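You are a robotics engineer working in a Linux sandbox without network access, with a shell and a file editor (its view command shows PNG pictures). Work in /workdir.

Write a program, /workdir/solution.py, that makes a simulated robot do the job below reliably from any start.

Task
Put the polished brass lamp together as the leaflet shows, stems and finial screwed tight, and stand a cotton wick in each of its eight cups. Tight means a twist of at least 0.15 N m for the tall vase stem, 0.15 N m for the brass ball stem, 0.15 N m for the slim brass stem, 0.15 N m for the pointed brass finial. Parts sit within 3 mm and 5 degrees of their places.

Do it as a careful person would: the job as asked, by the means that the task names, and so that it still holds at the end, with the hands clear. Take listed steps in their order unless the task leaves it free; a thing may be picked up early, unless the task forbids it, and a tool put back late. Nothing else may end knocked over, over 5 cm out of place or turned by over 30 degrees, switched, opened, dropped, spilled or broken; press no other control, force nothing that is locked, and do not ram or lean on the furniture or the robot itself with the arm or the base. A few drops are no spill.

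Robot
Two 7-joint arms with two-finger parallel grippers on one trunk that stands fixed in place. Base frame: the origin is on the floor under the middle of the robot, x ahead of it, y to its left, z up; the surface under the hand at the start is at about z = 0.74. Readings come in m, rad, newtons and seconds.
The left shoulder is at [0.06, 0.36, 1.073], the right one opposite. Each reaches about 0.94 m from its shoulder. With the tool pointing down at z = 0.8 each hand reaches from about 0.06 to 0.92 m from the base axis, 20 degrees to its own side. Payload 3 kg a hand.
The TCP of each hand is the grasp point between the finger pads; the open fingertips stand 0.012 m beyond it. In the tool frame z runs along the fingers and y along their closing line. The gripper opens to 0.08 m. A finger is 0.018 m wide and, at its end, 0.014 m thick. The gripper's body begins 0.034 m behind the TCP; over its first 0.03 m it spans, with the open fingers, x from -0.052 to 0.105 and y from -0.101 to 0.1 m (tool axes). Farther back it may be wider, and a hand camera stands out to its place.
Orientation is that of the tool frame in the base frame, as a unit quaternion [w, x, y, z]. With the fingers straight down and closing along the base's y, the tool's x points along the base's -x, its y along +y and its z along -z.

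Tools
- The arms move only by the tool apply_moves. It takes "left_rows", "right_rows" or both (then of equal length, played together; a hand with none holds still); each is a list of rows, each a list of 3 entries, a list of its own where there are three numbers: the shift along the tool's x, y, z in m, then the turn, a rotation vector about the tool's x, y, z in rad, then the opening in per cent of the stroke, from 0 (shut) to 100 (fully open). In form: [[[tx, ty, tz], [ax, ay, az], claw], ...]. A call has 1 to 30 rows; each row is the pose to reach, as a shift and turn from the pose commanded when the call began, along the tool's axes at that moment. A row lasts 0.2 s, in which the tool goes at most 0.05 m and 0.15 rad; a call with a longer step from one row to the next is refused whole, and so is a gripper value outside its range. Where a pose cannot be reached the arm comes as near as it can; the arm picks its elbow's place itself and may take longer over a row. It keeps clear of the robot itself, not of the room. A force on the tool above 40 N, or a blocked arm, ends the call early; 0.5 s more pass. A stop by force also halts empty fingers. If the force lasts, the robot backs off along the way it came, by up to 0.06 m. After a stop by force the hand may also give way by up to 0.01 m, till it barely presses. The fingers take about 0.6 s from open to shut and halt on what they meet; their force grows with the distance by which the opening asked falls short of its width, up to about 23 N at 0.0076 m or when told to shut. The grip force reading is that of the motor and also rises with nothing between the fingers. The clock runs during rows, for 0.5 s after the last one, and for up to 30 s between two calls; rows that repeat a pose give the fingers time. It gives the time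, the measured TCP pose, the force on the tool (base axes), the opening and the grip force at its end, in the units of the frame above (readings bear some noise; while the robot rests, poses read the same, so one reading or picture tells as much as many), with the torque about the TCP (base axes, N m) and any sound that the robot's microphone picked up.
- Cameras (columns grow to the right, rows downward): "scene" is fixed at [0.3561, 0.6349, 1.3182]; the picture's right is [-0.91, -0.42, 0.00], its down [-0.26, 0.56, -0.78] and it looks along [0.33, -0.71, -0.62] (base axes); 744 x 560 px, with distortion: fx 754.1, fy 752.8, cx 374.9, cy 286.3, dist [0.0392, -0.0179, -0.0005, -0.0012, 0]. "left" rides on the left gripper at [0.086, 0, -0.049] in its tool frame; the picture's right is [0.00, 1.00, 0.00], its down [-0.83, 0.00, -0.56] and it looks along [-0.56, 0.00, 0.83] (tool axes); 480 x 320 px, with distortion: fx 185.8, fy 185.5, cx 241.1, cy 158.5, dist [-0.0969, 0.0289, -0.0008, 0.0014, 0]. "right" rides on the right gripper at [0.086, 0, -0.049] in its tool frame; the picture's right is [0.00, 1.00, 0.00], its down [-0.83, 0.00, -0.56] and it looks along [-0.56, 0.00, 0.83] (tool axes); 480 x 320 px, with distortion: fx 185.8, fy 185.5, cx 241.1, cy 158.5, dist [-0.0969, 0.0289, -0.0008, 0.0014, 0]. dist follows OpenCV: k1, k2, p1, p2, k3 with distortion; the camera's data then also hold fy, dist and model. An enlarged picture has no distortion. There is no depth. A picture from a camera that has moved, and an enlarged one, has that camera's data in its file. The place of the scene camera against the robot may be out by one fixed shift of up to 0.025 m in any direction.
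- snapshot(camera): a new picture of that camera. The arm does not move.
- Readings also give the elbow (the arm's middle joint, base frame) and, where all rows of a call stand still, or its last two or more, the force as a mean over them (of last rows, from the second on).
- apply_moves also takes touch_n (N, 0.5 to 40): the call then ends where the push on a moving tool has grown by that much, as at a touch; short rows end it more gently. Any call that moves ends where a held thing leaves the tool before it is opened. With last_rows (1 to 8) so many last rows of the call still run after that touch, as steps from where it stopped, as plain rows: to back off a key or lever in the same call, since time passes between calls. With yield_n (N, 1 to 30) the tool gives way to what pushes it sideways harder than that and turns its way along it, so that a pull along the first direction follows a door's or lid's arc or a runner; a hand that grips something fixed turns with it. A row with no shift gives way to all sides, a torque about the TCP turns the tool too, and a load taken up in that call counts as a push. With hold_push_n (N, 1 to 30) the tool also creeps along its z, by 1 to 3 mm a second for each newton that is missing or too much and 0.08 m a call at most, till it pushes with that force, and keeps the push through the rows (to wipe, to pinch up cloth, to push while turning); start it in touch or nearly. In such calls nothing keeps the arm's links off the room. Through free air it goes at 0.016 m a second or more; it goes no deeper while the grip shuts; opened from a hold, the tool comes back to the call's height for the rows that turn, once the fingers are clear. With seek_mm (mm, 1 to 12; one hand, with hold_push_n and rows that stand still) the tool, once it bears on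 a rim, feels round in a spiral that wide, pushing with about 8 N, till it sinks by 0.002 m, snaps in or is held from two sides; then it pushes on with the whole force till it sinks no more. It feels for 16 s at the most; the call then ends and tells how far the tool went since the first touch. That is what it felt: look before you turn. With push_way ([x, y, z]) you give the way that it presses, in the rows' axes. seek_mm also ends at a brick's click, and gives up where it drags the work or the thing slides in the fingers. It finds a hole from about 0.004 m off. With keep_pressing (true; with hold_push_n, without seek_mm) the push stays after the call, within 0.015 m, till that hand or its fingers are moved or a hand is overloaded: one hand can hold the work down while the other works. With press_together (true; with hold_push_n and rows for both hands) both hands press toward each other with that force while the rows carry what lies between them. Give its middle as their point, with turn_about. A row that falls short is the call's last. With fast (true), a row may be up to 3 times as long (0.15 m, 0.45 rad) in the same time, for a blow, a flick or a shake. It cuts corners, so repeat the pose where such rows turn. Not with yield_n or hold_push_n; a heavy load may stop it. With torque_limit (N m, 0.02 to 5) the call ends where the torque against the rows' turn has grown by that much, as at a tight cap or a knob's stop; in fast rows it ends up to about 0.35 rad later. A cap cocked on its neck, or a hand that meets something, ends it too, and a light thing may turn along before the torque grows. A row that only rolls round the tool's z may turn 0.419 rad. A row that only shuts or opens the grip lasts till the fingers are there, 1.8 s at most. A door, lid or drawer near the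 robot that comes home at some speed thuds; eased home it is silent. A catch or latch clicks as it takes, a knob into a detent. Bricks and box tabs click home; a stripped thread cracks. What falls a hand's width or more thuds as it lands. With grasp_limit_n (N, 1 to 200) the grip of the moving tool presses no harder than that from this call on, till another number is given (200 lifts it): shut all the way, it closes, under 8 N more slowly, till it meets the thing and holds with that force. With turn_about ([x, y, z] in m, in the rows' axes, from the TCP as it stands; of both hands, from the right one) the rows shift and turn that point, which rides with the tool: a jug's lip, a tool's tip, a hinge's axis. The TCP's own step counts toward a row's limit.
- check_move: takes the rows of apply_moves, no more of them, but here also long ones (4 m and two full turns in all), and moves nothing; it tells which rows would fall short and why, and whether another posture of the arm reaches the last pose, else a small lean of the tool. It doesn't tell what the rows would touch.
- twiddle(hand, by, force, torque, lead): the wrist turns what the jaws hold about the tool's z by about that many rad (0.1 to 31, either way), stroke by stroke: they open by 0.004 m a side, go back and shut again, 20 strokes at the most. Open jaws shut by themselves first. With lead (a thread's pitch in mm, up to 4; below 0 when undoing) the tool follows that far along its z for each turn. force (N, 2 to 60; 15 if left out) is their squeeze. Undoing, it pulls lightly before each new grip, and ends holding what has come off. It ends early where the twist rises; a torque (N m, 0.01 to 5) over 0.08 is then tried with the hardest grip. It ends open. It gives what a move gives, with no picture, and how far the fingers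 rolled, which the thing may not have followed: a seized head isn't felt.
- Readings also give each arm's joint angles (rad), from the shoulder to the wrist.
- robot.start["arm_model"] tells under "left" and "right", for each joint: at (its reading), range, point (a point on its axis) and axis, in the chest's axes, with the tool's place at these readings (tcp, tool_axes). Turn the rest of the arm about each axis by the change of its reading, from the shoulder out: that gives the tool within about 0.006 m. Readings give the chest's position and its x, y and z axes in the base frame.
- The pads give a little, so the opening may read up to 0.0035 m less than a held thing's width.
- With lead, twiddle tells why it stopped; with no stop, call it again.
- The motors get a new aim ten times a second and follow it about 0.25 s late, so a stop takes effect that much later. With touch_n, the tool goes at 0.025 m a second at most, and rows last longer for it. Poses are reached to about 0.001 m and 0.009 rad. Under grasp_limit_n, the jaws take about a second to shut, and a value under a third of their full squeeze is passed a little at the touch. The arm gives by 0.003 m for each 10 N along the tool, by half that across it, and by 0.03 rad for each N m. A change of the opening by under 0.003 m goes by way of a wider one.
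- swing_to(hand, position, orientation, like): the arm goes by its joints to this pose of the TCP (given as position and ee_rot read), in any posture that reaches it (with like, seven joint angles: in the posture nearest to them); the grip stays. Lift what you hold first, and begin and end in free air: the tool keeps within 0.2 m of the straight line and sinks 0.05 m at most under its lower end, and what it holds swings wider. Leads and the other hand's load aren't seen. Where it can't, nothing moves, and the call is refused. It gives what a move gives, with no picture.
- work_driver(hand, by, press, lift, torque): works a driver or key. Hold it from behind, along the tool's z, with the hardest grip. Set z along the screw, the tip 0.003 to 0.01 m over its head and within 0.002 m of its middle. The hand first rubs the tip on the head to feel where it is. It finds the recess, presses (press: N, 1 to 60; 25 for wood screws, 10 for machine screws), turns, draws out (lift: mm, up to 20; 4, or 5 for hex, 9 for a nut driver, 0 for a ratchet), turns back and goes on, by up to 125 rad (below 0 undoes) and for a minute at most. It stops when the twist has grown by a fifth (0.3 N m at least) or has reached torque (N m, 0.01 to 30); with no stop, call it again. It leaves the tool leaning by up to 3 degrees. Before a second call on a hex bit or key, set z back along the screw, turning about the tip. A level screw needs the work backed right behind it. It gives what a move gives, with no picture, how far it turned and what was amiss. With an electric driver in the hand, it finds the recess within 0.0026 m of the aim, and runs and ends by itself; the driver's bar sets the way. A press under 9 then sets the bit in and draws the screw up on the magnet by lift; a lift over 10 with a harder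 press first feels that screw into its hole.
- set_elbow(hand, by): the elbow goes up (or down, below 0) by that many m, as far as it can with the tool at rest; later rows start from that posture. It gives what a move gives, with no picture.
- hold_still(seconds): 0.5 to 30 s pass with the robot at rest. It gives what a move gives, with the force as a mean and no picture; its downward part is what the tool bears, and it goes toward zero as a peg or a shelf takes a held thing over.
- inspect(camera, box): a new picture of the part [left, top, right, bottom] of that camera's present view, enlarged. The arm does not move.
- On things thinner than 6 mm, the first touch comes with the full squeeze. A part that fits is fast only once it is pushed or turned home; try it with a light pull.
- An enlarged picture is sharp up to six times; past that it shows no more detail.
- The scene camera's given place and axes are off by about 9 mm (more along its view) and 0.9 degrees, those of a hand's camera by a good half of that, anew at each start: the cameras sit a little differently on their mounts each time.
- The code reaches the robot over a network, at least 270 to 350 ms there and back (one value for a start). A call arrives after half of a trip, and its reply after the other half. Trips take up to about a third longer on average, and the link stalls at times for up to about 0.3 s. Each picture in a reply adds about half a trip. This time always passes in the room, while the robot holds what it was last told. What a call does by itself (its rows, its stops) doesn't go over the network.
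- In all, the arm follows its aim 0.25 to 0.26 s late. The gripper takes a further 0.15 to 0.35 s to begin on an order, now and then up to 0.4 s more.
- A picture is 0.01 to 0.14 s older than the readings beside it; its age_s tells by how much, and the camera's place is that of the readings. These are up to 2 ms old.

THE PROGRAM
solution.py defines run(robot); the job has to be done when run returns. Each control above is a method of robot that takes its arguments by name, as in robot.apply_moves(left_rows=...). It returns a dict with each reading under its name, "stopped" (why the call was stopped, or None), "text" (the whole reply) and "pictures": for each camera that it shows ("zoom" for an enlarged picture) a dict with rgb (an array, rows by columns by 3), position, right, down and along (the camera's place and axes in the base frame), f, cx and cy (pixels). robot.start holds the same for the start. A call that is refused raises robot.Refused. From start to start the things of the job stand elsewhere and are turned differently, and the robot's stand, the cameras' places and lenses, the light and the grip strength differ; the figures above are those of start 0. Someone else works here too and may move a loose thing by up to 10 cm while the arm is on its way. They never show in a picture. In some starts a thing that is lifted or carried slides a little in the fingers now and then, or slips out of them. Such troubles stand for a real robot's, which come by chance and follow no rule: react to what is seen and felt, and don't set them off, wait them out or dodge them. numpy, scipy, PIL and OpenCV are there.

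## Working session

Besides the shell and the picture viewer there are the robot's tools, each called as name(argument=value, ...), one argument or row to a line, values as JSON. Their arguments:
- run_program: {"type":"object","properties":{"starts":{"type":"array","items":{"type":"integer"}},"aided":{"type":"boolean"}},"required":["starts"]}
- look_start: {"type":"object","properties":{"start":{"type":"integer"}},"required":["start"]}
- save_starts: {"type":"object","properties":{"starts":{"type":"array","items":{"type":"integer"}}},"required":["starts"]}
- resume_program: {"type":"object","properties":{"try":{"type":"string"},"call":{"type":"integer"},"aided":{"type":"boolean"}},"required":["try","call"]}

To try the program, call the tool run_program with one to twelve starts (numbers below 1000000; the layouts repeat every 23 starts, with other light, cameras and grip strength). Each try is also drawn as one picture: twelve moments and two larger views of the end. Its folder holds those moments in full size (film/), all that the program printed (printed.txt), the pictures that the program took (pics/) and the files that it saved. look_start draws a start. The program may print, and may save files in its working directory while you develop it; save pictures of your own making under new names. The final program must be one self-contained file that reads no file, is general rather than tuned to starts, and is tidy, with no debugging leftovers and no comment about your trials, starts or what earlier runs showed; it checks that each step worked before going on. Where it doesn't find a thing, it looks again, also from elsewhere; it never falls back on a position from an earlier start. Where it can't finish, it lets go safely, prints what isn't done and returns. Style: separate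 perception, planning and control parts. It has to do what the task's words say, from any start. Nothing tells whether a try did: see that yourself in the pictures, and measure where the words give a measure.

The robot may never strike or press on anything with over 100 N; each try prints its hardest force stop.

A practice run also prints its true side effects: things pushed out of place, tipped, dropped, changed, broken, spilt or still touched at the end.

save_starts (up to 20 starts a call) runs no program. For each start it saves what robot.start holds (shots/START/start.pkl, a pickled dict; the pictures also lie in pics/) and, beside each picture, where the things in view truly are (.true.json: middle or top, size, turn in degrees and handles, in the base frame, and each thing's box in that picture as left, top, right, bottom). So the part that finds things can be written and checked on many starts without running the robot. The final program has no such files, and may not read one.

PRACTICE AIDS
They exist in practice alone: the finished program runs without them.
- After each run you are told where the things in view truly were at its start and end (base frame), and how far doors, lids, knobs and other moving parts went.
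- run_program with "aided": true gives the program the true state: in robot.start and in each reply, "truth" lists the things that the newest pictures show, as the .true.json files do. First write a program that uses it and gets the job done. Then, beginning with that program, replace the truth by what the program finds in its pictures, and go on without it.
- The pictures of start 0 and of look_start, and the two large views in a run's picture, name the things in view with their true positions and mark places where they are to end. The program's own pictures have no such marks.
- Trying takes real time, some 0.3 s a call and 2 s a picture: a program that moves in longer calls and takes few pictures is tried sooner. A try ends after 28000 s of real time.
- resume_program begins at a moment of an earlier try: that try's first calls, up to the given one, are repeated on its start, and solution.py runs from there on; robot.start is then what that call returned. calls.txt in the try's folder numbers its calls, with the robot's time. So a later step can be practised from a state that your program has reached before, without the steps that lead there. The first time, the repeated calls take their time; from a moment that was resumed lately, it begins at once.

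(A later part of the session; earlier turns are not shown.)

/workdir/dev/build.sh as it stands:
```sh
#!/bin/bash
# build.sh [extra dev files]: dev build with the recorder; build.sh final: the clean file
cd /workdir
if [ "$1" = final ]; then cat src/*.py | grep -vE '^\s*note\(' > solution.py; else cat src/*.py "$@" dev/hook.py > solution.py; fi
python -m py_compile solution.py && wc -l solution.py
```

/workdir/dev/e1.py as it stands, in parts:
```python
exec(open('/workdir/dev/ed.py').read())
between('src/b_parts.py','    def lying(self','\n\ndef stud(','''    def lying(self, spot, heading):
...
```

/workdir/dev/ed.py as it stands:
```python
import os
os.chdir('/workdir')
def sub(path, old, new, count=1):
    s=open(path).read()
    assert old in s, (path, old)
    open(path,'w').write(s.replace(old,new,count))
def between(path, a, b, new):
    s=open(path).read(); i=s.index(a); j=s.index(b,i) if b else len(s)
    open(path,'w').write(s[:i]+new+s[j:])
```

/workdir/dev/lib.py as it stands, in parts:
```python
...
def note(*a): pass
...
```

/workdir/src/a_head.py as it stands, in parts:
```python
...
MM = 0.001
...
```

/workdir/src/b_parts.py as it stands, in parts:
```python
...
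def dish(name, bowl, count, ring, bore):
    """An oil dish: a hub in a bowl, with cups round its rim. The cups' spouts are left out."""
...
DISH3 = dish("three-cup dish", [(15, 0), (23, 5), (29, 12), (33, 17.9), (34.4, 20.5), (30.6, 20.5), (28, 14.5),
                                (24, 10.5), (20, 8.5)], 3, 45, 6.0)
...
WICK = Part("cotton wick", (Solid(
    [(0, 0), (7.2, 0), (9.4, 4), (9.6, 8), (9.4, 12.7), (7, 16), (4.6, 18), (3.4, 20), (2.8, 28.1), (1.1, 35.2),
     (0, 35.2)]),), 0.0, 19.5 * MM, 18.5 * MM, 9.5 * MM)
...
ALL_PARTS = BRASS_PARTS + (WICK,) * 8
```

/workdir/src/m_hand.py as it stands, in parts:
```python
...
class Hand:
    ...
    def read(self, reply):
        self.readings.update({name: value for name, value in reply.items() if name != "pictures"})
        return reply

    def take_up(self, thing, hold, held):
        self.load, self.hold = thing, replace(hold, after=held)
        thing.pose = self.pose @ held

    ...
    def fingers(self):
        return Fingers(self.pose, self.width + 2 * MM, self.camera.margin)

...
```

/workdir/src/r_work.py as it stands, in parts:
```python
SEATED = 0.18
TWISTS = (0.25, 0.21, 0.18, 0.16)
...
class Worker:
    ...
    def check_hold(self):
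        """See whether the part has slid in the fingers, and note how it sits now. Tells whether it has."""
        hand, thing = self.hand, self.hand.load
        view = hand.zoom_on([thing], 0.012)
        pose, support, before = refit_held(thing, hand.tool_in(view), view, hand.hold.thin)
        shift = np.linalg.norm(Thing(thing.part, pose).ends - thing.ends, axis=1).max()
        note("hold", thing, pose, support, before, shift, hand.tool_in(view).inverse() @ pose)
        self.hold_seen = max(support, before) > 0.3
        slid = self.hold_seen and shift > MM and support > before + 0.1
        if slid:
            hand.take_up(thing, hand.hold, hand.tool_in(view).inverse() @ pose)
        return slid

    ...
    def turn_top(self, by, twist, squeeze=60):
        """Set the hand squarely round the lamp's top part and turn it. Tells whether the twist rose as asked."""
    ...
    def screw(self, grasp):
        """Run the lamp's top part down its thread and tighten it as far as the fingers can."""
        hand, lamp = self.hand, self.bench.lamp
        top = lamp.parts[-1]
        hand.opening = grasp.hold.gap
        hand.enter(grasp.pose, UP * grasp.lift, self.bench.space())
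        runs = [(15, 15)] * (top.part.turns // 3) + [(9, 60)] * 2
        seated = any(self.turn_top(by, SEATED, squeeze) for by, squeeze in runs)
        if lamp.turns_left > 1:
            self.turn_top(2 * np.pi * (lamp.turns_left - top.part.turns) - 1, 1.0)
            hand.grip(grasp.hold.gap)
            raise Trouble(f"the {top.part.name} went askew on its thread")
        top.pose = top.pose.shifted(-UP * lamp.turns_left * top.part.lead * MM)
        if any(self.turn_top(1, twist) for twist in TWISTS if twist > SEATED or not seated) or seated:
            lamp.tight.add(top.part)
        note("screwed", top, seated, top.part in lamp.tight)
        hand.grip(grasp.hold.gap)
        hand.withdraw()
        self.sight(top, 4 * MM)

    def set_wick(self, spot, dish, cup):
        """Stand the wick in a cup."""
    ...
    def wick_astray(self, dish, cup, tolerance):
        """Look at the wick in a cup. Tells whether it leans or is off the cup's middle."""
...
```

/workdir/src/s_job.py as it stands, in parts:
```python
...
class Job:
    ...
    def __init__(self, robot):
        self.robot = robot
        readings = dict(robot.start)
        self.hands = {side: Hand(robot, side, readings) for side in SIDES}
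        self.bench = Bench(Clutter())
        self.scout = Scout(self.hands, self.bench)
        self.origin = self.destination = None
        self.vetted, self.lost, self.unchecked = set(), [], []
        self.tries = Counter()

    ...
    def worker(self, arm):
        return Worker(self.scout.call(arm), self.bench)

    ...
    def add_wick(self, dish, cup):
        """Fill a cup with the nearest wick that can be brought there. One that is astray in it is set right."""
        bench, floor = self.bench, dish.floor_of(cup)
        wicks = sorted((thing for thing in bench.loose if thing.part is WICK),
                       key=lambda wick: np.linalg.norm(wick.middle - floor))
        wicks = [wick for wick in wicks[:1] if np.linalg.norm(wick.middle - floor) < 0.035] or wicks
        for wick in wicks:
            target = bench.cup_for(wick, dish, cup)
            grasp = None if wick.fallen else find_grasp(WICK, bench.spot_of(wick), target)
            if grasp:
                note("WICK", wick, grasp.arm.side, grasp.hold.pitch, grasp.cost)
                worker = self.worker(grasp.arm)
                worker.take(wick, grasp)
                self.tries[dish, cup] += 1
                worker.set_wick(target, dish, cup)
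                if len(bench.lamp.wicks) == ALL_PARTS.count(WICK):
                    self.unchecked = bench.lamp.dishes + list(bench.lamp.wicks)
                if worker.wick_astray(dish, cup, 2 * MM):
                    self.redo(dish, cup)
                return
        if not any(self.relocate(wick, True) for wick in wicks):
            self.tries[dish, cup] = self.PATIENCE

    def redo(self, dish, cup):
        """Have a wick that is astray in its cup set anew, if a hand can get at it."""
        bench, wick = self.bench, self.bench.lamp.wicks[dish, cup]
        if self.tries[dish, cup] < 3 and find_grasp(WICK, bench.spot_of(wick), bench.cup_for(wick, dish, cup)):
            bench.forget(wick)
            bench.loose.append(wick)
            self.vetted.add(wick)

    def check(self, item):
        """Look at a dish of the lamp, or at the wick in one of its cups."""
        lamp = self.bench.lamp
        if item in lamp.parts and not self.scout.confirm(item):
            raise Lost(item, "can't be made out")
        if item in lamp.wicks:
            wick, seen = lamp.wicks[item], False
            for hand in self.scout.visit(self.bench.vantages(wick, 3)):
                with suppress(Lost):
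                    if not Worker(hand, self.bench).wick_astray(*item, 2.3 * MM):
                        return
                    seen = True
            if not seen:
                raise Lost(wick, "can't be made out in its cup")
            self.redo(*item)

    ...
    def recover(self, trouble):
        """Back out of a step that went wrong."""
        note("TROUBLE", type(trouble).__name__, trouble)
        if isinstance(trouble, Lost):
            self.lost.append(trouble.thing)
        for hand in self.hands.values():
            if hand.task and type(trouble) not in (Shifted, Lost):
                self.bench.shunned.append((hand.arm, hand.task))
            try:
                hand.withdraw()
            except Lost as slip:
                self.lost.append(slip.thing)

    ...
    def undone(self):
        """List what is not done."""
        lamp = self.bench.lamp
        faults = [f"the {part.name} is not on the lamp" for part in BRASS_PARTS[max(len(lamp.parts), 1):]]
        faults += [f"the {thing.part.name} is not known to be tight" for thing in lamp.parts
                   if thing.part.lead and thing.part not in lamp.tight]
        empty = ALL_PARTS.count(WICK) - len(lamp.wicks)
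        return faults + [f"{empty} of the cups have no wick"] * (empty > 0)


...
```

```bash
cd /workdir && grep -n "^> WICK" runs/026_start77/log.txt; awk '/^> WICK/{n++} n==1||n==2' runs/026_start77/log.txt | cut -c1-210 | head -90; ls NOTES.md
```

```text
513:> WICK cotton_wick[ 621.8 -186.9  740. ] right 0 0.4307
548:> WICK cotton_wick[650.3 220.3 740. ] left 0 0.4047
583:> WICK cotton_wick[517.2 -60.7 740. ] left 0.2 0.7568
617:> WICK cotton_wick[ 550.5 -200.2  740. ] right 0 0.3603
652:> WICK cotton_wick[ 596.5 -223.8  740. ] right 0 0.4079
879:> WICK cotton_wick[ 797.9 -239.2  740. ] right 0 1.399
914:> WICK cotton_wick[ 625.3 -303.2  740. ] right 0 0.9012
949:> WICK cotton_wick[ 619.9 -360.2  740. ] right 0 1.139
> WICK cotton_wick[ 621.8 -186.9  740. ] right 0 0.4307
#388 1053s apply l n17 [0.3812, 0.4412, 1.0986] F [-0.3, 0.1, 0.3] w 0.0394 0.0  
#389 1057s apply r n15 [0.6219, -0.1865, 0.8697] F [-0.3, 0.0, 0.6] w 0.0326 0.0  
#390 inspect
> sight cotton_wick[ 621.8 -186.9  740. ] P[ 621.9 -187.   740. ][ 0.  0. -0.] 1
#391 1062s apply r n19 [0.6217, -0.1865, 0.796] F [-0.2, 0.1, 0.9] w 0.0326 0.2 {'touch_n': 6} 
#392 inspect
> sight cotton_wick[ 621.9 -187.   740. ] P[ 621.8 -187.8  740. ][ 0.  0. -0.] 1
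> both cotton_wick[ 621.7 -187.7  740. ] P[ 621.7 -187.7  740. ][ 0.  0. -0.]
#393 1066s apply r n10 [0.6218, -0.1876, 0.7594] F [-2.0, -0.5, -0.5] w 0.0326 0.0 {'touch_n': 6} 
#394 1069s apply r n1 [0.6218, -0.1875, 0.7595] F [-0.2, 0.3, -0.1] w 0.0178 6.7 {'grasp_limit_n': 8} 
#395 inspect
> gripped cotton_wick[ 621.7 -187.7  740. ] P[ 621.8 -187.9  740. ][ 0.  0. -0.] 0.885
> held cotton_wick[ 622.2 -188.2  740.1] P[ 0.2 -0.8 19.4][ -0.2  -0.  -40. ]
#396 1072s apply r n7 [0.6218, -0.1875, 0.7671] F [-0.1, -0.4, 0.6] w 0.0177 7.2  
#397 1075s apply r n10 [0.6216, -0.1877, 0.8701] F [-0.5, -0.5, -0.4] w 0.0177 7.0  
#398 1080s apply r n20 [0.7056, -0.0145, 1.0092] F [-0.6, 0.3, 1.2] w 0.0177 6.6  
#399 inspect
> hold cotton_wick[706.  -15.  989.9] P[706.  -15.  989.6][ -0.1  -0.  -10.2] 1 0.8889 0.0003134 P[ 0.2 -0.8 19.8][ -0.2  -0.  -40. ]
#400 inspect
> sight five-cup_dish[647.8   5.9 924. ] P[649.6   3.2 924. ][  0.    0.  -19.6] 0.7744
#401 1085s apply r n7 [0.7078, -0.0164, 0.9789] F [0.1, -0.7, 0.0] w 0.0177 7.2  
#402 inspect
> hold cotton_wick[708.2 -16.9 959.7] P[708.2 -16.9 959.4][ -0.1  -0.  -10.2] 1 0.8704 0.0002928 P[ 0.2 -0.9 19.7][ -0.2  -0.  -40. ]
#403 inspect
> floor [-0.45  0.31  0.  ]
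#404 1089s apply r n8 [0.7072, -0.0172, 0.9669] F [0.7, 0.0, -0.1] w 0.0177 7.0  
#405 1091s apply r n5 [0.7077, -0.017, 0.959] F [-0.5, -0.7, 0.3] w 0.0177 7.0 {'touch_n': 3} 
> cup [ 0.37 -0.44  0.35]
#406 1092s apply r n1 [0.7077, -0.0169, 0.959] F [-0.1, -0.1, -0.9] w 0.0329 0.1  
#407 1095s apply r n8 [0.7073, -0.0168, 1.0092] F [-1.5, 0.8, 0.7] w 0.0329 0.1  
#408 inspect
> sight cotton_wick[707.6 -17.3 939.2] P[707.8 -17.3 939.2][ 0.  0. -0.] 0.9964
> wick 0.0003731 0.013
== checkpoint 408 cpu 171
> WICK cotton_wick[650.3 220.3 740. ] left 0 0.4047
#409 1101s apply r n18 [0.3802, -0.4397, 1.0989] F [-0.4, -0.3, -0.2] w 0.0329 0.0  
#410 1105s apply l n15 [0.6504, 0.2199, 0.8688] F [0.4, 0.8, 0.1] w 0.0325 0.1  
#411 inspect
> sight cotton_wick[650.3 220.3 740. ] P[650.7 220.8 740. ][ 0.   0.  29.9] 0.9491
#412 1110s apply l n19 [0.6503, 0.2206, 0.7952] F [-0.1, -0.1, 0.0] w 0.0325 0.1 {'touch_n': 6} 
#413 inspect
> sight cotton_wick[650.7 220.8 740. ] P[650.1 221.1 740. ][ 0.   0.  29.9] 0.9498
> both cotton_wick[650.3 221.  740. ] P[650.3 221.  740. ][ 0.   0.  29.9]
#414 1114s apply l n9 [0.651, 0.2209, 0.7595] F [0.8, -0.1, 0.3] w 0.0325 0.0 {'touch_n': 6} 
#415 1116s apply l n1 [0.6509, 0.2207, 0.7595] F [0.8, 0.2, 0.1] w 0.0181 9.3 {'grasp_limit_n': 8} 
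#416 inspect
> gripped cotton_wick[650.3 221.  740. ] P[649.9 222.9 740. ][ 0.   0.  29.9] 0.8097
> held cotton_wick[650.2 222.5 740.5] P[ 1.   1.6 19. ][-0.1  0.2 40.1]
#417 1119s apply l n7 [0.6501, 0.2215, 0.7673] F [0.7, -0.4, -0.9] w 0.0181 9.0  
#418 1122s apply l n10 [0.6512, 0.2213, 0.8699] F [0.2, 0.2, -0.5] w 0.0181 9.3  
#419 1128s apply l n21 [0.6877, 0.0506, 1.0085] F [0.2, -0.4, 0.7] w 0.0181 9.4  
#420 inspect
> hold cotton_wick[687.2  52.6 989.2] P[687.2  52.7 988.7][-0.2  0.  20. ] 0.9322 0.8772 0.0004744 P[ 1.   1.6 19.5][-0.1  0.2 40.1]
#421 inspect
> sight five-cup_dish[649.6   3.2 924. ] P[647.9   6.1 924. ][ 0.   0.  52.3] 0.665
#422 1133s apply l n7 [0.6865, 0.0528, 0.9785] F [0.1, 1.0, -0.5] w 0.0181 9.6  
#423 inspect
> hold cotton_wick[685.8  54.7 959.2] P[685.9  54.8 958.8][-0.2  0.1 20. ] 1 0.875 0.0004316 P[ 1.   1.6 19.5][-0.1  0.2 40.1]
#424 inspect
> floor [-0.74 -0.02  0.  ]
#425 1137s apply l n8 [0.6854, 0.0536, 0.9666] F [-0.2, -0.3, 0.0] w 0.0181 8.7  
#426 1139s apply l n6 [0.6854, 0.0538, 0.9588] F [0.3, 0.1, 0.9] w 0.0181 9.0 {'touch_n': 3} 
> cup [-0.06  0.51  0.56]
#427 1141s apply l n1 [0.6855, 0.0538, 0.9589] F [-0.6, 0.4, 0.2] w 0.0323 0.1  
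#428 1143s apply l n8 [0.6853, 0.0534, 1.0081] F [0.5, -0.7, 1.3] w 0.0323 0.1  
#429 inspect
> sight cotton_wick[685.1  55.1 939.2] P[685.2  55.4 939.2][ 0.  0. -0.] 0.9953
> wick 0.0003514 0.02882
== checkpoint 429 cpu 176
NOTES.md
```

```bash
cd /workdir && cat src/m_hand.py; sed -n 1,70p src/a_head.py; grep -n "tight" src/*.py
```

```text
# --------------------------------------------------------------------------
# Control
# --------------------------------------------------------------------------


class Stopped(Trouble):
    """A move ended early, for a reason that was not asked for."""


class Shifted(Trouble):
    """A thing was found off its place, so that the plan for it no longer holds."""


class Lost(Trouble):
    """It is no longer known where a thing is."""

    def __init__(self, thing, reason):
        super().__init__(f"the {thing.part.name} {reason}")
        self.thing = thing


class Missed(Lost):
    """The fingers did not get hold of a thing."""


class Hopeless(Trouble):
    """There is no use in trying again."""


class Hand:
    """One arm with its gripper and camera.

    Rows count from the commanded pose, which no reading gives, so the hand keeps an estimate of it: its aim.
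    Its load is the thing that it holds, and its source the pose at which it took that. Its task is the pose at which it
    is to work, and its entry the pose above that.
    """

    def __init__(self, robot, side, readings):
        self.robot, self.side, self.readings = robot, side, readings
        self.arm = ARMS[side]
        self.camera = Camera()
        self.aim = self.pose
        self.doubt = MM
        self.opening = min(self.width, FULL_OPENING)
        self.load = self.hold = self.source = self.task = self.entry = None
        self.usual_posture = self.reading("joint angles")
        self.cramped = False
        self.lens = robot.snapshot(camera=side)["pictures"][side]
        self.lens_place = self.pose.inverse() @ View(self.lens, self.camera).stated

    def reading(self, name):
        return self.readings[f"{self.side}_{name}"]

    @property
    def pose(self):
        w, x, y, z = self.reading("ee_rot")
        return Pose(np.array(self.reading("position"), float), Rotation.from_quat([x, y, z, w]).as_matrix())

    @property
    def width(self):
        return self.reading("grip_width")

    @property
    def held(self):
        """The load's pose in the tool's frame."""
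        return self.hold.after

    def read(self, reply):
        self.readings.update({name: value for name, value in reply.items() if name != "pictures"})
        return reply

    def take_up(self, thing, hold, held):
        self.load, self.hold = thing, replace(hold, after=held)
        thing.pose = self.pose @ held

    def follow_load(self, stopped):
        """Keep the load's pose in step with the hand, as long as it is still there."""
        thing = self.load
        thing.pose = self.pose @ self.held
        if "left the tool" in stopped or (self.width < MM and not self.hold.thin):
            self.load, thing.pose = None, upright(*on_table(thing.middle), thing.pose.yaw)
            self.take_aim()
            raise Lost(thing, "has slipped out of the fingers")

    def settle_aim(self, travel, scatter):
        """Draw the aim toward the measured pose, the more so the farther the hand has gone unchecked."""
        self.doubt = np.hypot(self.doubt, 0.1 * MM + 0.004 * travel)
        error = self.pose.at - self.aim.at
        twist = Rotation.from_matrix(self.pose.axes @ self.aim.axes.T).as_rotvec()
        if np.linalg.norm(error) > 5 * MM or np.linalg.norm(twist) > 0.03:
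            return self.take_aim()
        gain = self.doubt ** 2 / (self.doubt ** 2 + scatter ** 2)
        self.aim = Pose(self.aim.at + gain * error, turn(0.2 * twist) @ self.aim.axes)
        self.doubt *= np.sqrt(1 - gain)

    def take_aim(self):
        self.aim, self.doubt = self.pose, MM

    def play(self, poses, **options):
        """Run one call through these poses, a row to each."""
        rows = []
        for pose in poses:
            step = self.aim.inverse() @ pose
            rows.append([step.at.tolist(), Rotation.from_matrix(step.axes).as_rotvec().tolist(),
                         float(np.clip(100 * self.opening / FULL_OPENING, 0, 100))])
        start = self.aim
        reply = self.read(self.robot.apply_moves(**{f"{self.side}_rows": rows}, **options))
        way = poses[-1].at - start.at
        travel = np.linalg.norm(way)
        if reply["stopped"] and "as much as was asked" not in reply["stopped"]:
            self.take_aim()
        elif reply["stopped"]:
            self.aim = start.shifted(unit(way) * ((self.pose.at - start.at) @ unit(way)))
        else:
            self.aim = poses[-1]
            self.settle_aim(travel, 0.6 * MM if travel < 0.1 else 1.5 * MM)
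        if self.load:
            self.follow_load(reply["stopped"] or "")
        return reply["stopped"]

    def move(self, *goals, pace=0.04):
        """Go through these poses in free air, easing in and out of each leg, and come to rest."""
        legs = []
        for start, goal in zip((self.aim, *goals), goals):
            legs += self.arm.legs(start, goal, pace)
        legs[-1] += [goals[-1]] * 2
        while legs:
            poses = legs.pop(0)
            while legs and len(poses) + len(legs[0]) <= MAX_ROWS:
                poses = poses + legs.pop(0)
            stopped = self.play(poses)
            if stopped:
                raise Stopped(stopped)
        if np.linalg.norm(self.pose.at - goals[-1].at) > 0.012:
            self.cramped = True
            raise Stopped("the hand fell short")

    def way_to(self, goal, space):
        load = load_balls(self.load.part, self.held) if self.load else None
        return space.route(self.arm, self.aim, goal, max(self.opening, self.width), load)

    def unwind(self, space):
        """Take the hand up and aside as it is turned, and there swing the arm back into its usual posture."""
        clear = self.arm.rest.shifted(UP * 0.08)
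        with suppress(Stopped):
            self.move(*self.way_to(Pose(clear.at, self.aim.axes), space))
        self.cramped = False
        if self.pose.at[2] > clear.at[2] - 0.06:
            x, y, z, w = Rotation.from_matrix(clear.axes).as_quat().tolist()
            self.read(self.robot.swing_to(hand=self.side, position=clear.at.tolist(), orientation=[w, x, y, z],
                                          like=list(self.usual_posture)))
            self.take_aim()

    def travel(self, goal, space, pace=0.04):
        """Go to this pose by a free way. A wrist that has flipped over and an elbow that has strayed are put right."""
        if self.cramped or (abs(self.reading("joint angles")[4]) > 1.7 and not self.load):
            self.unwind(space)
        self.move(*self.way_to(goal, space), pace=pace)
        elbow = self.arm.joints(*stacked([self.pose]))[1][0]
        if np.linalg.norm(elbow - self.reading("elbow")) > 0.08:
            self.read(self.robot.set_elbow(hand=self.side, by=float(elbow[2] - self.reading("elbow")[2])))

    def enter(self, task, offset, space, pace=0.04):
        """Go to the pose from which the hand is to go down to a task."""
        self.task = task
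        self.travel(task.shifted(offset), space, pace)
        self.entry = self.aim

    def withdraw(self, pace=0.015):
        """Rise straight to the height from which the hand went down."""
        if self.entry and self.entry.at[2] > self.aim.at[2] + 2 * MM:
            self.move(self.aim.shifted(UP * (self.entry.at[2] - self.aim.at[2])), pace=pace)
        self.task = self.entry = None

    def feel(self, goal, force, step=4 * MM):
        """Go slowly to this pose. Tells whether the hand met something on the way."""
        count = int(np.clip(np.ceil(np.linalg.norm(goal.at - self.aim.at) / step), 1, MAX_ROWS))
        stopped = self.play(self.arm.between(self.aim, goal, np.arange(1, count + 1) / count), touch_n=force)
        if stopped and "as much as was asked" not in stopped:
            raise Stopped(stopped)
        return bool(stopped)

    def grip(self, opening, **options):
        self.opening = opening
        self.play([self.aim], **options)
        self.doubt = MM

    def twiddle(self, **options):
        """Turn what is between the fingers. Gives how far they rolled, and whether the twist rose as asked."""
        reply = self.read(self.robot.twiddle(hand=self.side, **options))
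        self.opening = self.width
        self.take_aim()
        return abs(reply.get("fingers rolled", 0.0)), "torque asked" in (reply["stopped"] or "")

    def fingers(self):
        return Fingers(self.pose, self.width + 2 * MM, self.camera.margin)

    def tool_in(self, view):
        """Where the tool was when this picture was taken."""
        return view.stated @ self.lens_place.inverse()

    def view_of(self, picture):
        view = View(picture, self.camera, [self.fingers()])
        if self.load:
            self.load.pose = self.tool_in(view) @ self.held
        return view

    def look(self):
        """Take the whole picture."""
        view = self.view_of(self.robot.snapshot(camera=self.side)["pictures"][self.side])
        view.blockers += [Cover(view, [self.load])] if self.load else []
        return view

    def preview(self, pose=None):
        """The view that the camera would have with the hand at this pose."""
        pose = pose or self.pose
        view = View(self.lens, self.camera, [replace(self.fingers(), tool=pose)])
        view.stated = pose @ self.lens_place
        return view

    def zoom(self, points, margin):
        """Take an enlarged picture of these points, with a margin in metres round them."""
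        view = self.preview()
        points = np.reshape(points, (-1, 3))
        pixels = view.project(points)
        pad = margin * view.scale(points.mean(0))
        low, high = pixels.min(0) - pad, pixels.max(0) + pad
        half = view.size / 2 * np.clip(((high - low) / view.size).max(), 1 / 6.5, 1)
        middle = np.clip((low + high) / 2, half, view.size - half)
        box = [int(round(edge)) for edge in (*(middle - half), *(middle + half))]
        return self.view_of(self.robot.inspect(camera=self.side, box=box)["pictures"]["zoom"])

    def zoom_on(self, things, margin):
        corners = [thing.pose.outward(solid.rings(8).reshape(-1, 3)) for thing in things for solid in thing.part.solids]
        return self.zoom(np.concatenate(corners), margin)
"""Put the brass oil lamp together and stand a cotton wick in each of its cups.

The file has five parts: the lamp's parts, perception, planning, control and
the job itself. Lengths are in metres, except in outlines, which are in mm.
"""

import itertools
from collections import Counter
from contextlib import suppress
from dataclasses import dataclass, field, replace
from functools import cache, cached_property, partial

import cv2
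import numpy as np
from scipy import ndimage
from scipy.optimize import linear_sum_assignment
from scipy.sparse.csgraph import dijkstra
from scipy.spatial import Delaunay, cKDTree
from scipy.spatial.transform import Rotation

MM = 0.001
UP = np.array([0.0, 0.0, 1.0])
TABLE_Z = 0.74
SIDES = ("left", "right")


class Trouble(Exception):
    """A step could not be done."""


def unit(vector):
    return vector / np.maximum(np.linalg.norm(vector, axis=-1, keepdims=True), 1e-12)


def turn(rotation_vector):
    return Rotation.from_rotvec(rotation_vector).as_matrix()


def wrap(angle, period=2 * np.pi):
    return (angle + period / 2) % period - period / 2


@dataclass(frozen=True)
class Pose:
    """A place and the matrix whose columns are the axes there."""

    at: np.ndarray
    axes: np.ndarray = field(default_factory=lambda: np.eye(3))

    def __matmul__(self, other):
        return Pose(self.outward(other.at), self.axes @ other.axes)

    def outward(self, points):
        return points @ self.axes.T + self.at

    def inward(self, points):
        return (points - self.at) @ self.axes

    def inverse(self):
        return Pose(-self.at @ self.axes, self.axes.T)

    def shifted(self, shift):
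        return Pose(self.at + shift, self.axes)

    @property
    def tilt(self):
        return np.arccos(np.clip(self.axes[2, 2], -1, 1))

    @property
    def yaw(self):
src/i_space.py:133:        tightest = min(0.0, *arm.ease([start, goal])) - 5 * MM
src/i_space.py:142:        usable = (arm.ease(nodes) >= tightest) & (self.room(arm, nodes, opening, load) >= least)
src/i_space.py:162:                room = self.room(arm, poses, opening, load) if arm.ease(poses).min() >= tightest else np.array([-1.0])
src/j_plan.py:11:    """The parts that are together so far, from the foot up, the wick in each filled cup, and which parts are tight."""
src/j_plan.py:15:    tight: set = field(default_factory=set)
src/j_plan.py:197:    tightness = 40 * np.maximum(0.02 - spare, 0) + 150 * np.maximum(2 * spot.space.give - spare, 0)
src/j_plan.py:198:    costs = np.where(spare > 0, tightness + 0.08 * abs(turned), np.inf)
src/r_work.py:230:        """Run the lamp's top part down its thread and tighten it as far as the fingers can."""
src/r_work.py:243:            lamp.tight.add(top.part)
src/r_work.py:244:        note("screwed", top, seated, top.part in lamp.tight)
src/s_job.py:143:    def tighten(self, top):
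src/s_job.py:144:        """Screw the lamp's top part tight. The dish under it may turn along, so that has to be looked at afterwards."""
src/s_job.py:216:        elif top.part.lead and top.part not in lamp.tight and self.tries[top.part] < 3:
src/s_job.py:217:            self.tighten(top)
src/s_job.py:270:        faults += [f"the {thing.part.name} is not known to be tight" for thing in lamp.parts
src/s_job.py:271:                   if thing.part.lead and thing.part not in lamp.tight]
```

```bash
cd /workdir && grep -n "^class Lamp" -A75 src/j_plan.py; grep -n "def forget" -A14 src/j_plan.py; grep -h "twidd" runs/026_start77/log.txt | cut -c1-330 | tail -8; for d in runs/026_start*; do grep -B1 '^> screwed' $d/log.txt | grep -o "'torque': [0-9.]*" | awk '{printf "%s ",$2}'; echo; done
```

```text
10:class Lamp:
11-    """The parts that are together so far, from the foot up, the wick in each filled cup, and which parts are tight."""
12-
13-    parts: list
14-    wicks: dict = field(default_factory=dict)
15-    tight: set = field(default_factory=set)
16-
17-    @property
18-    def things(self):
19-        return self.parts + list(self.wicks.values())
20-
21-    @property
22-    def seat(self):
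23-        """Where the next part is to rest."""
24-        return self.parts[-1].pose.outward(UP * self.parts[-1].part.seat)
25-
26-    @property
27-    def next_part(self):
28-        return BRASS_PARTS[len(self.parts)] if len(self.parts) < len(BRASS_PARTS) else None
29-
30-    @property
31-    def stem(self):
32-        """The part whose stud stands out at the top."""
33-        return next(thing for thing in self.parts[::-1] if thing.part is FOOT or thing.part.lead)
34-
35-    @property
36-    def tip(self):
37-        return self.stem.ends[1]
38-
39-    def perch(self, part):
40-        """Where the next part comes to rest when it is let down over the stud: on the seat, or on its thread."""
41-        return self.seat + UP * part.turns * part.lead * MM
42-
43-    @property
44-    def twist(self):
45-        """By how much a cup of the upper dish misses being over one of the lower."""
46-        return wrap(self.dishes[-1].pose.yaw - self.dishes[0].pose.yaw, 2 * np.pi / 15)
47-
48-    @property
49-    def turns_left(self):
50-        """How many turns the top part is from its seat."""
51-        below, top = self.parts[-2:]
52-        return (top.pose.at[2] - below.pose.at[2] - below.part.seat) / (top.part.lead * MM)
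53-
54-    @property
55-    def dishes(self):
56-        return [thing for thing in self.parts if thing.part.cups]
57-
58-    @property
59-    def empty_cups(self):
60-        """The cups that are due a wick, each as a dish and a number. The upper ones wait for the finial."""
61-        dishes = self.dishes if self.parts[-1].part is FINIAL else self.dishes[:1]
62-        return [(dish, cup) for dish in dishes for cup in range(len(dish.part.cups)) if (dish, cup) not in self.wicks]
63-
64-    def place(self, thing, pose):
65-        """Take over where one of the parts was seen. The whole lamp shifts with it, and wicks turn with their dish."""
66-        shift = (pose.at - thing.pose.at) * (1, 1, 0)
67-        if thing.part.cups:
68-            slip = wrap(pose.yaw - thing.pose.yaw, 2 * np.pi / len(thing.part.cups))
69-            thing.pose = upright(*thing.pose.at, thing.pose.yaw + slip)
70-        for other in self.parts:
71-            other.pose = other.pose.shifted(shift)
72-        for (dish, cup), wick in self.wicks.items():
73-            wick.pose = Pose(dish.floor_of(cup))
74-
75-    def grown(self, count):
76-        """The lamp as it will be with so many parts."""
77-        lamp = Lamp(list(self.parts), dict(self.wicks))
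78-        for part in BRASS_PARTS[len(lamp.parts):count]:
79-            lamp.parts.append(Thing(part, Pose(lamp.seat)))
80-        return lamp
81-
82-
83-@dataclass
84-class Spot:
85-    """A place where a part is taken or left: what is round it, and how the hand may work there.
264:    def forget(self, thing):
265-        self.loose = [other for other in self.loose if other is not thing]
266-        self.lamp.wicks = {cup: wick for cup, wick in self.lamp.wicks.items() if wick is not thing}
267-
268-    def place(self, thing, pose):
269-        """Take over where a thing was seen."""
270-        if thing in self.lamp.parts:
271-            self.lamp.place(thing, pose)
272-        else:
273-            thing.pose = pose
274-
275-    def put_on(self, thing, yaw):
276-        """Note that a part has gone over the lamp's stud."""
277-        thing.pose = upright(*self.lamp.perch(thing.part), yaw)
278-        self.forget(thing)
#363 990s twidd r n0 [0.6491, 0.0033, 0.9312] F [-0.6, 0.0, 0.5] w 0.0473 0.2 {'hand': 'right', 'by': 1, 'force': 60, 'torque': 0.25, 'lead': 1.5} ['fingers rolled: 0.035', 'strokes: 2', 'stopped: the twist at the wrist rose to the torque asked for']
#516 1380s twidd l n0 [0.6502, 0.0042, 1.0206] F [-0.1, -0.3, -0.1] w 0.0457 0.1 {'hand': 'left', 'by': 15, 'force': 15, 'torque': 0.18, 'lead': 1.25} ['fingers rolled: 14.992', 'strokes: 6']
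#518 1409s twidd l n0 [0.6497, 0.0041, 1.0208] F [0.7, 0.7, 0.4] w 0.0448 0.0 {'hand': 'left', 'by': 9, 'force': 60, 'torque': 0.18, 'lead': 1.25} ['fingers rolled: 3.595', 'strokes: 3', 'stopped: the twist at the wrist rose to the torque asked for']
#520 1424s twidd l n0 [0.6475, 0.004, 1.0196] F [0.2, 0.8, 0.2] w 0.0448 0.0 {'hand': 'left', 'by': 1, 'force': 60, 'torque': 0.25, 'lead': 1.25} ['fingers rolled: 0.035', 'strokes: 2', 'stopped: the twist at the wrist rose to the torque asked for']
#599 1675s twidd l n0 [0.6491, 0.004, 1.0776] F [-0.2, 0.1, -0.1] w 0.047 0.1 {'hand': 'left', 'by': 15, 'force': 15, 'torque': 0.18, 'lead': 1.0} ['fingers rolled: 14.992', 'strokes: 6']
#601 1742s twidd l n0 [0.6494, 0.0042, 1.0762] F [0.4, -0.7, 0.6] w 0.0469 0.0 {'hand': 'left', 'by': 15, 'force': 15, 'torque': 0.18, 'lead': 1.0} ['fingers rolled: 14.992', 'strokes: 6']
#603 1784s twidd l n0 [0.6482, 0.0041, 1.0734] F [0.9, 0.8, -0.5] w 0.0461 0.0 {'hand': 'left', 'by': 9, 'force': 60, 'torque': 0.18, 'lead': 1.0} ['fingers rolled: 7.365', 'strokes: 5', 'stopped: the twist at the wrist rose to the torque asked for']
#605 1799s twidd l n0 [0.6476, 0.004, 1.0739] F [-0.2, -0.5, 0.3] w 0.047 0.0 {'hand': 'left', 'by': 1, 'force': 60, 'torque': 0.25, 'lead': 1.0} ['fingers rolled: 0.035', 'strokes: 2', 'stopped: the twist at the wrist rose to the torque asked for']
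0.25 0.25 0.25 0.25 
0.25 0.25 0.25 0.25 
0.25 0.25 0.25 0.25 
0.25 0.25 0.25 0.25 
0.25 0.25 0.25 0.25 
0.25 0.25 0.25 0.25 
0.25 0.25 0.25 0.25 
0.25 0.25 0.25 0.25 
0.25 0.25 0.25 0.25 
0.25 0.25 0.25 0.25 
0.25 0.25 0.25 0.25 
0.25 0.25 0.25 0.25 
```

```bash
cd /workdir && cp -r src tmp/src_v6 && python - <<'E'
exec(open('/workdir/dev/ed.py').read())
W='/workdir/src/r_work.py'; J='/workdir/src/s_job.py'
sub(W,'''        if any(self.turn_top(1, twist) for twist in TWISTS if twist > SEATED or not seated) or seated:
            lamp.tight.add(top.part)
''','''        reached = SEATED if seated else 0.0
        reached = next((twist for twist in TWISTS if twist > reached and self.turn_top(1, twist)), reached)
        if reached:
            lamp.tight.add(top.part)
            print(f"The {top.part.name} is tight at {reached} N m.")
''')
sub(W,'''        if slid:
            hand.take_up(''','''        if slid:
            print(f"The {thing.part.name} is {shift / MM:.0f} mm off its place in the fingers.")
            hand.take_up(''')
sub(J,'''        self.vetted, self.lost, self.unchecked = set(), [], []
''','''        self.vetted, self.astray, self.lost, self.unchecked = set(), set(), [], []
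''')
sub(J,'''                self.tries[dish, cup] += 1
                worker.set_wick(''','''                self.tries[dish, cup] += 1
                self.astray.discard((dish, cup))
                worker.set_wick(''')
sub(J,'''        bench, wick = self.bench, self.bench.lamp.wicks[dish, cup]
''','''        bench, wick = self.bench, self.bench.lamp.wicks[dish, cup]
        self.astray.add((dish, cup))
        print(f"A wick of the {dish.part.name} is astray in its cup.")
''')
sub(J,'''wick_astray(*item, 2.3 * MM):
                        return
''','''wick_astray(*item, 2.3 * MM):
                        return self.astray.discard(item)
''')
sub(J,'''        note("TROUBLE", type(trouble).__name__, trouble)
''','''        note("TROUBLE", type(trouble).__name__, trouble)
        print(f"Setback: {trouble}.")
''')
sub(J,'''        empty = ALL_PARTS.count(WICK) - len(lamp.wicks)
        return faults + [f"{empty} of the cups have no wick"] * (empty > 0)
''','''        if len(lamp.dishes) > 1 and abs(lamp.twist) > np.radians(5):
            faults.append(f"the {DISH3.name} is turned off its place")
        faults += [f"a wick of the {dish.part.name} leans or is off its cup's middle" for dish, cup in lamp.wicks
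                   if (dish, cup) in self.astray]
        empty = ALL_PARTS.count(WICK) - len(lamp.wicks)
        return faults + [f"{empty} of the cups have no wick"] * (empty > 0)
''')
E
diff -r tmp/src_v6 src; head -12 dev/mock.py | cut -c1-200; dev/build.sh; (time timeout 560 python dev/mock.py 6 move) 2>&1 | tail -20
```

```text
diff -r tmp/src_v6/r_work.py src/r_work.py
111a112
>             print(f"The {thing.part.name} is {shift / MM:.0f} mm off its place in the fingers.")
242c243,245
<         if any(self.turn_top(1, twist) for twist in TWISTS if twist > SEATED or not seated) or seated:
---
>         reached = SEATED if seated else 0.0
>         reached = next((twist for twist in TWISTS if twist > reached and self.turn_top(1, twist)), reached)
>         if reached:
243a247
>             print(f"The {top.part.name} is tight at {reached} N m.")
diff -r tmp/src_v6/s_job.py src/s_job.py
20c20
<         self.vetted, self.lost, self.unchecked = set(), [], []
---
>         self.vetted, self.astray, self.lost, self.unchecked = set(), set(), [], []
166a167
>                 self.astray.discard((dish, cup))
178a180,181
>         self.astray.add((dish, cup))
>         print(f"A wick of the {dish.part.name} is astray in its cup.")
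194c197
<                         return
---
>                         return self.astray.discard(item)
232a236
>         print(f"Setback: {trouble}.")
271a276,279
>         if len(lamp.dishes) > 1 and abs(lamp.twist) > np.radians(5):
>             faults.append(f"the {DISH3.name} is turned off its place")
>         faults += [f"a wick of the {dish.part.name} leans or is off its cup's middle" for dish, cup in lamp.wicks
>                    if (dish, cup) in self.astray]
# crude kinematic stand-in for the robot, to catch logic errors offline
import copy
class Mock:
    class Refused(Exception): pass
    def __init__(s,things,seed=0):
        s.rng=np.random.default_rng(seed); s.things=things; s.t=0; s.truth=None
        s.cmd={k:ARMS[k].rest for k in SIDES}; s.err={k:np.zeros(3) for k in SIDES}; s.w={k:.08 for k in SIDES}; s.hold={k:None for k in SIDES}
        s.cam=Pose(np.array([.086,0,-.049]),Rotation.from_matrix(np.array([[0,1,0],[-.83,0,-.56],[-.56,0,.83]]).T).as_matrix())
        s.start=s.reply(); s.events=[]
    def pose(s,k): return s.cmd[k].shifted(s.err[k])
    def reply(s,stopped=None,**x):
        r=dict(time=s.t,stopped=stopped,text=stopped or '',pictures={},**x)
2994 solution.py

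real	0m0.040s
user	0m0.021s
sys	0m0.007s
```

```bash
cd /workdir && python - <<'E'
exec(open('/workdir/dev/ed.py').read())
sub('/workdir/src/s_job.py','''                        return self.astray.discard(item)
''','''                        self.astray.discard(item)
                        return
''')
E
grep -l "Mock(" dev/*.py; cat dev/m1.py | cut -c1-220; dev/build.sh; (time timeout 560 python dev/m1.py 6 move) 2>&1 | tail -20
```

```text
dev/m1.py
dev/t11.py
exec(open('/workdir/dev/lib.py').read())
b=pickle.load(open(f'/workdir/tmp/b{sys.argv[1]}.pkl','rb')); mode=sys.argv[2] if len(sys.argv)>2 else ''
os.makedirs(f'/workdir/tmp/mock{mode}',exist_ok=True); os.chdir(f'/workdir/tmp/mock{mode}')
exec(open('/workdir/dev/hook.py').read()); exec(open('/workdir/dev/mock.py').read())
M=Mock([Thing(t.part,t.pose) for t in b.loose+b.lamp.parts]); ROBOT=_Rec(M); Job.step=_step
done=set()
def dropper(s,k):
    if s.hold[k] and s.hold[k][0].pose.at[2]>.84:
        t=s.hold[k][0]
        if t.part in (VASE,BALL,SLIM,FINIAL,WICK,RING) and t.part not in done:
            done.add(t.part); s.hold[k]=None; s.w[k]=0
            spot=on_table(t.pose.at)+s.rng.normal(0,.012,3)*(1,1,0)
            t.pose=t.part.lying(spot,s.rng.uniform(0,6.28)) if t.part.balance else Pose(spot); log('MOCK: drop',t.part.name,t.pose.at)
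            return 'the held thing left the tool'
def mover(s,k):
    for t in s.things:
        if not s.hold[k] and t.part in (FOOT,COLLAR,DISH5,WICK) and t.part not in done and t.pose.at[2]<.745 and np.linalg.norm(t.pose.at+UP*t.part.grip_height-s.pose(k).at)<.06:
            for _ in range(200):
                a=s.rng.uniform(0,6.28); p=t.pose.at+.09*np.array([np.cos(a),np.sin(a),0])
                if all(o is t or apart(o.pose.at,p)>o.part.radius+t.part.radius+.01 for o in s.things) and b.clutter.bare_within(p)>t.part.radius:
                    done.add(t.part); t.pose=upright(*p,t.pose.yaw+.3); log('MOCK: moved',t.part.name,p); break
M.events={'drop':[dropper],'move':[mover]}.get(mode,[])
job=Job(ROBOT); job.bench=job.scout.bench=b
for h in job.hands.values(): h.camera.margin=.0025
try: job.build()
except Hopeless as e: print('HOPELESS',e)
job.stand_clear(); print('done',M.t,ROBOT.n,job.undone())
2995 solution.py
Setback: the cotton wick is not where it was.
Setback: the bell collar is not where it was.
The tall vase stem is tight at 0.21 N m.
The ball stem is tight at 0.21 N m.
Setback: the five-cup dish is not where it was.
The slim stem is tight at 0.21 N m.
The finial is tight at 0.21 N m.
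done 1664.7000000001087 575 []

real	0m48.055s
user	0m46.543s
sys	0m0.842s
```

```bash
cd /workdir && dev/build.sh final && cp solution.py tmp/solution_final_v2.py && diff tmp/solution_final_v1.py solution.py | grep -c '^[<>]'; awk 'length>120' solution.py | wc -l; grep -nE "note\(|open\(|truth|pickle|import os|sleep" solution.py | head; python -c "
import importlib.util as u;s=u.spec_from_file_location('solution','solution.py');import sys;m=u.module_from_spec(s);sys.modules['solution']=m;s.loader.exec_module(m);print(m.run)"
```

```text
2899 solution.py
17
0
<function run at 0x7f7e215a0c20>
```

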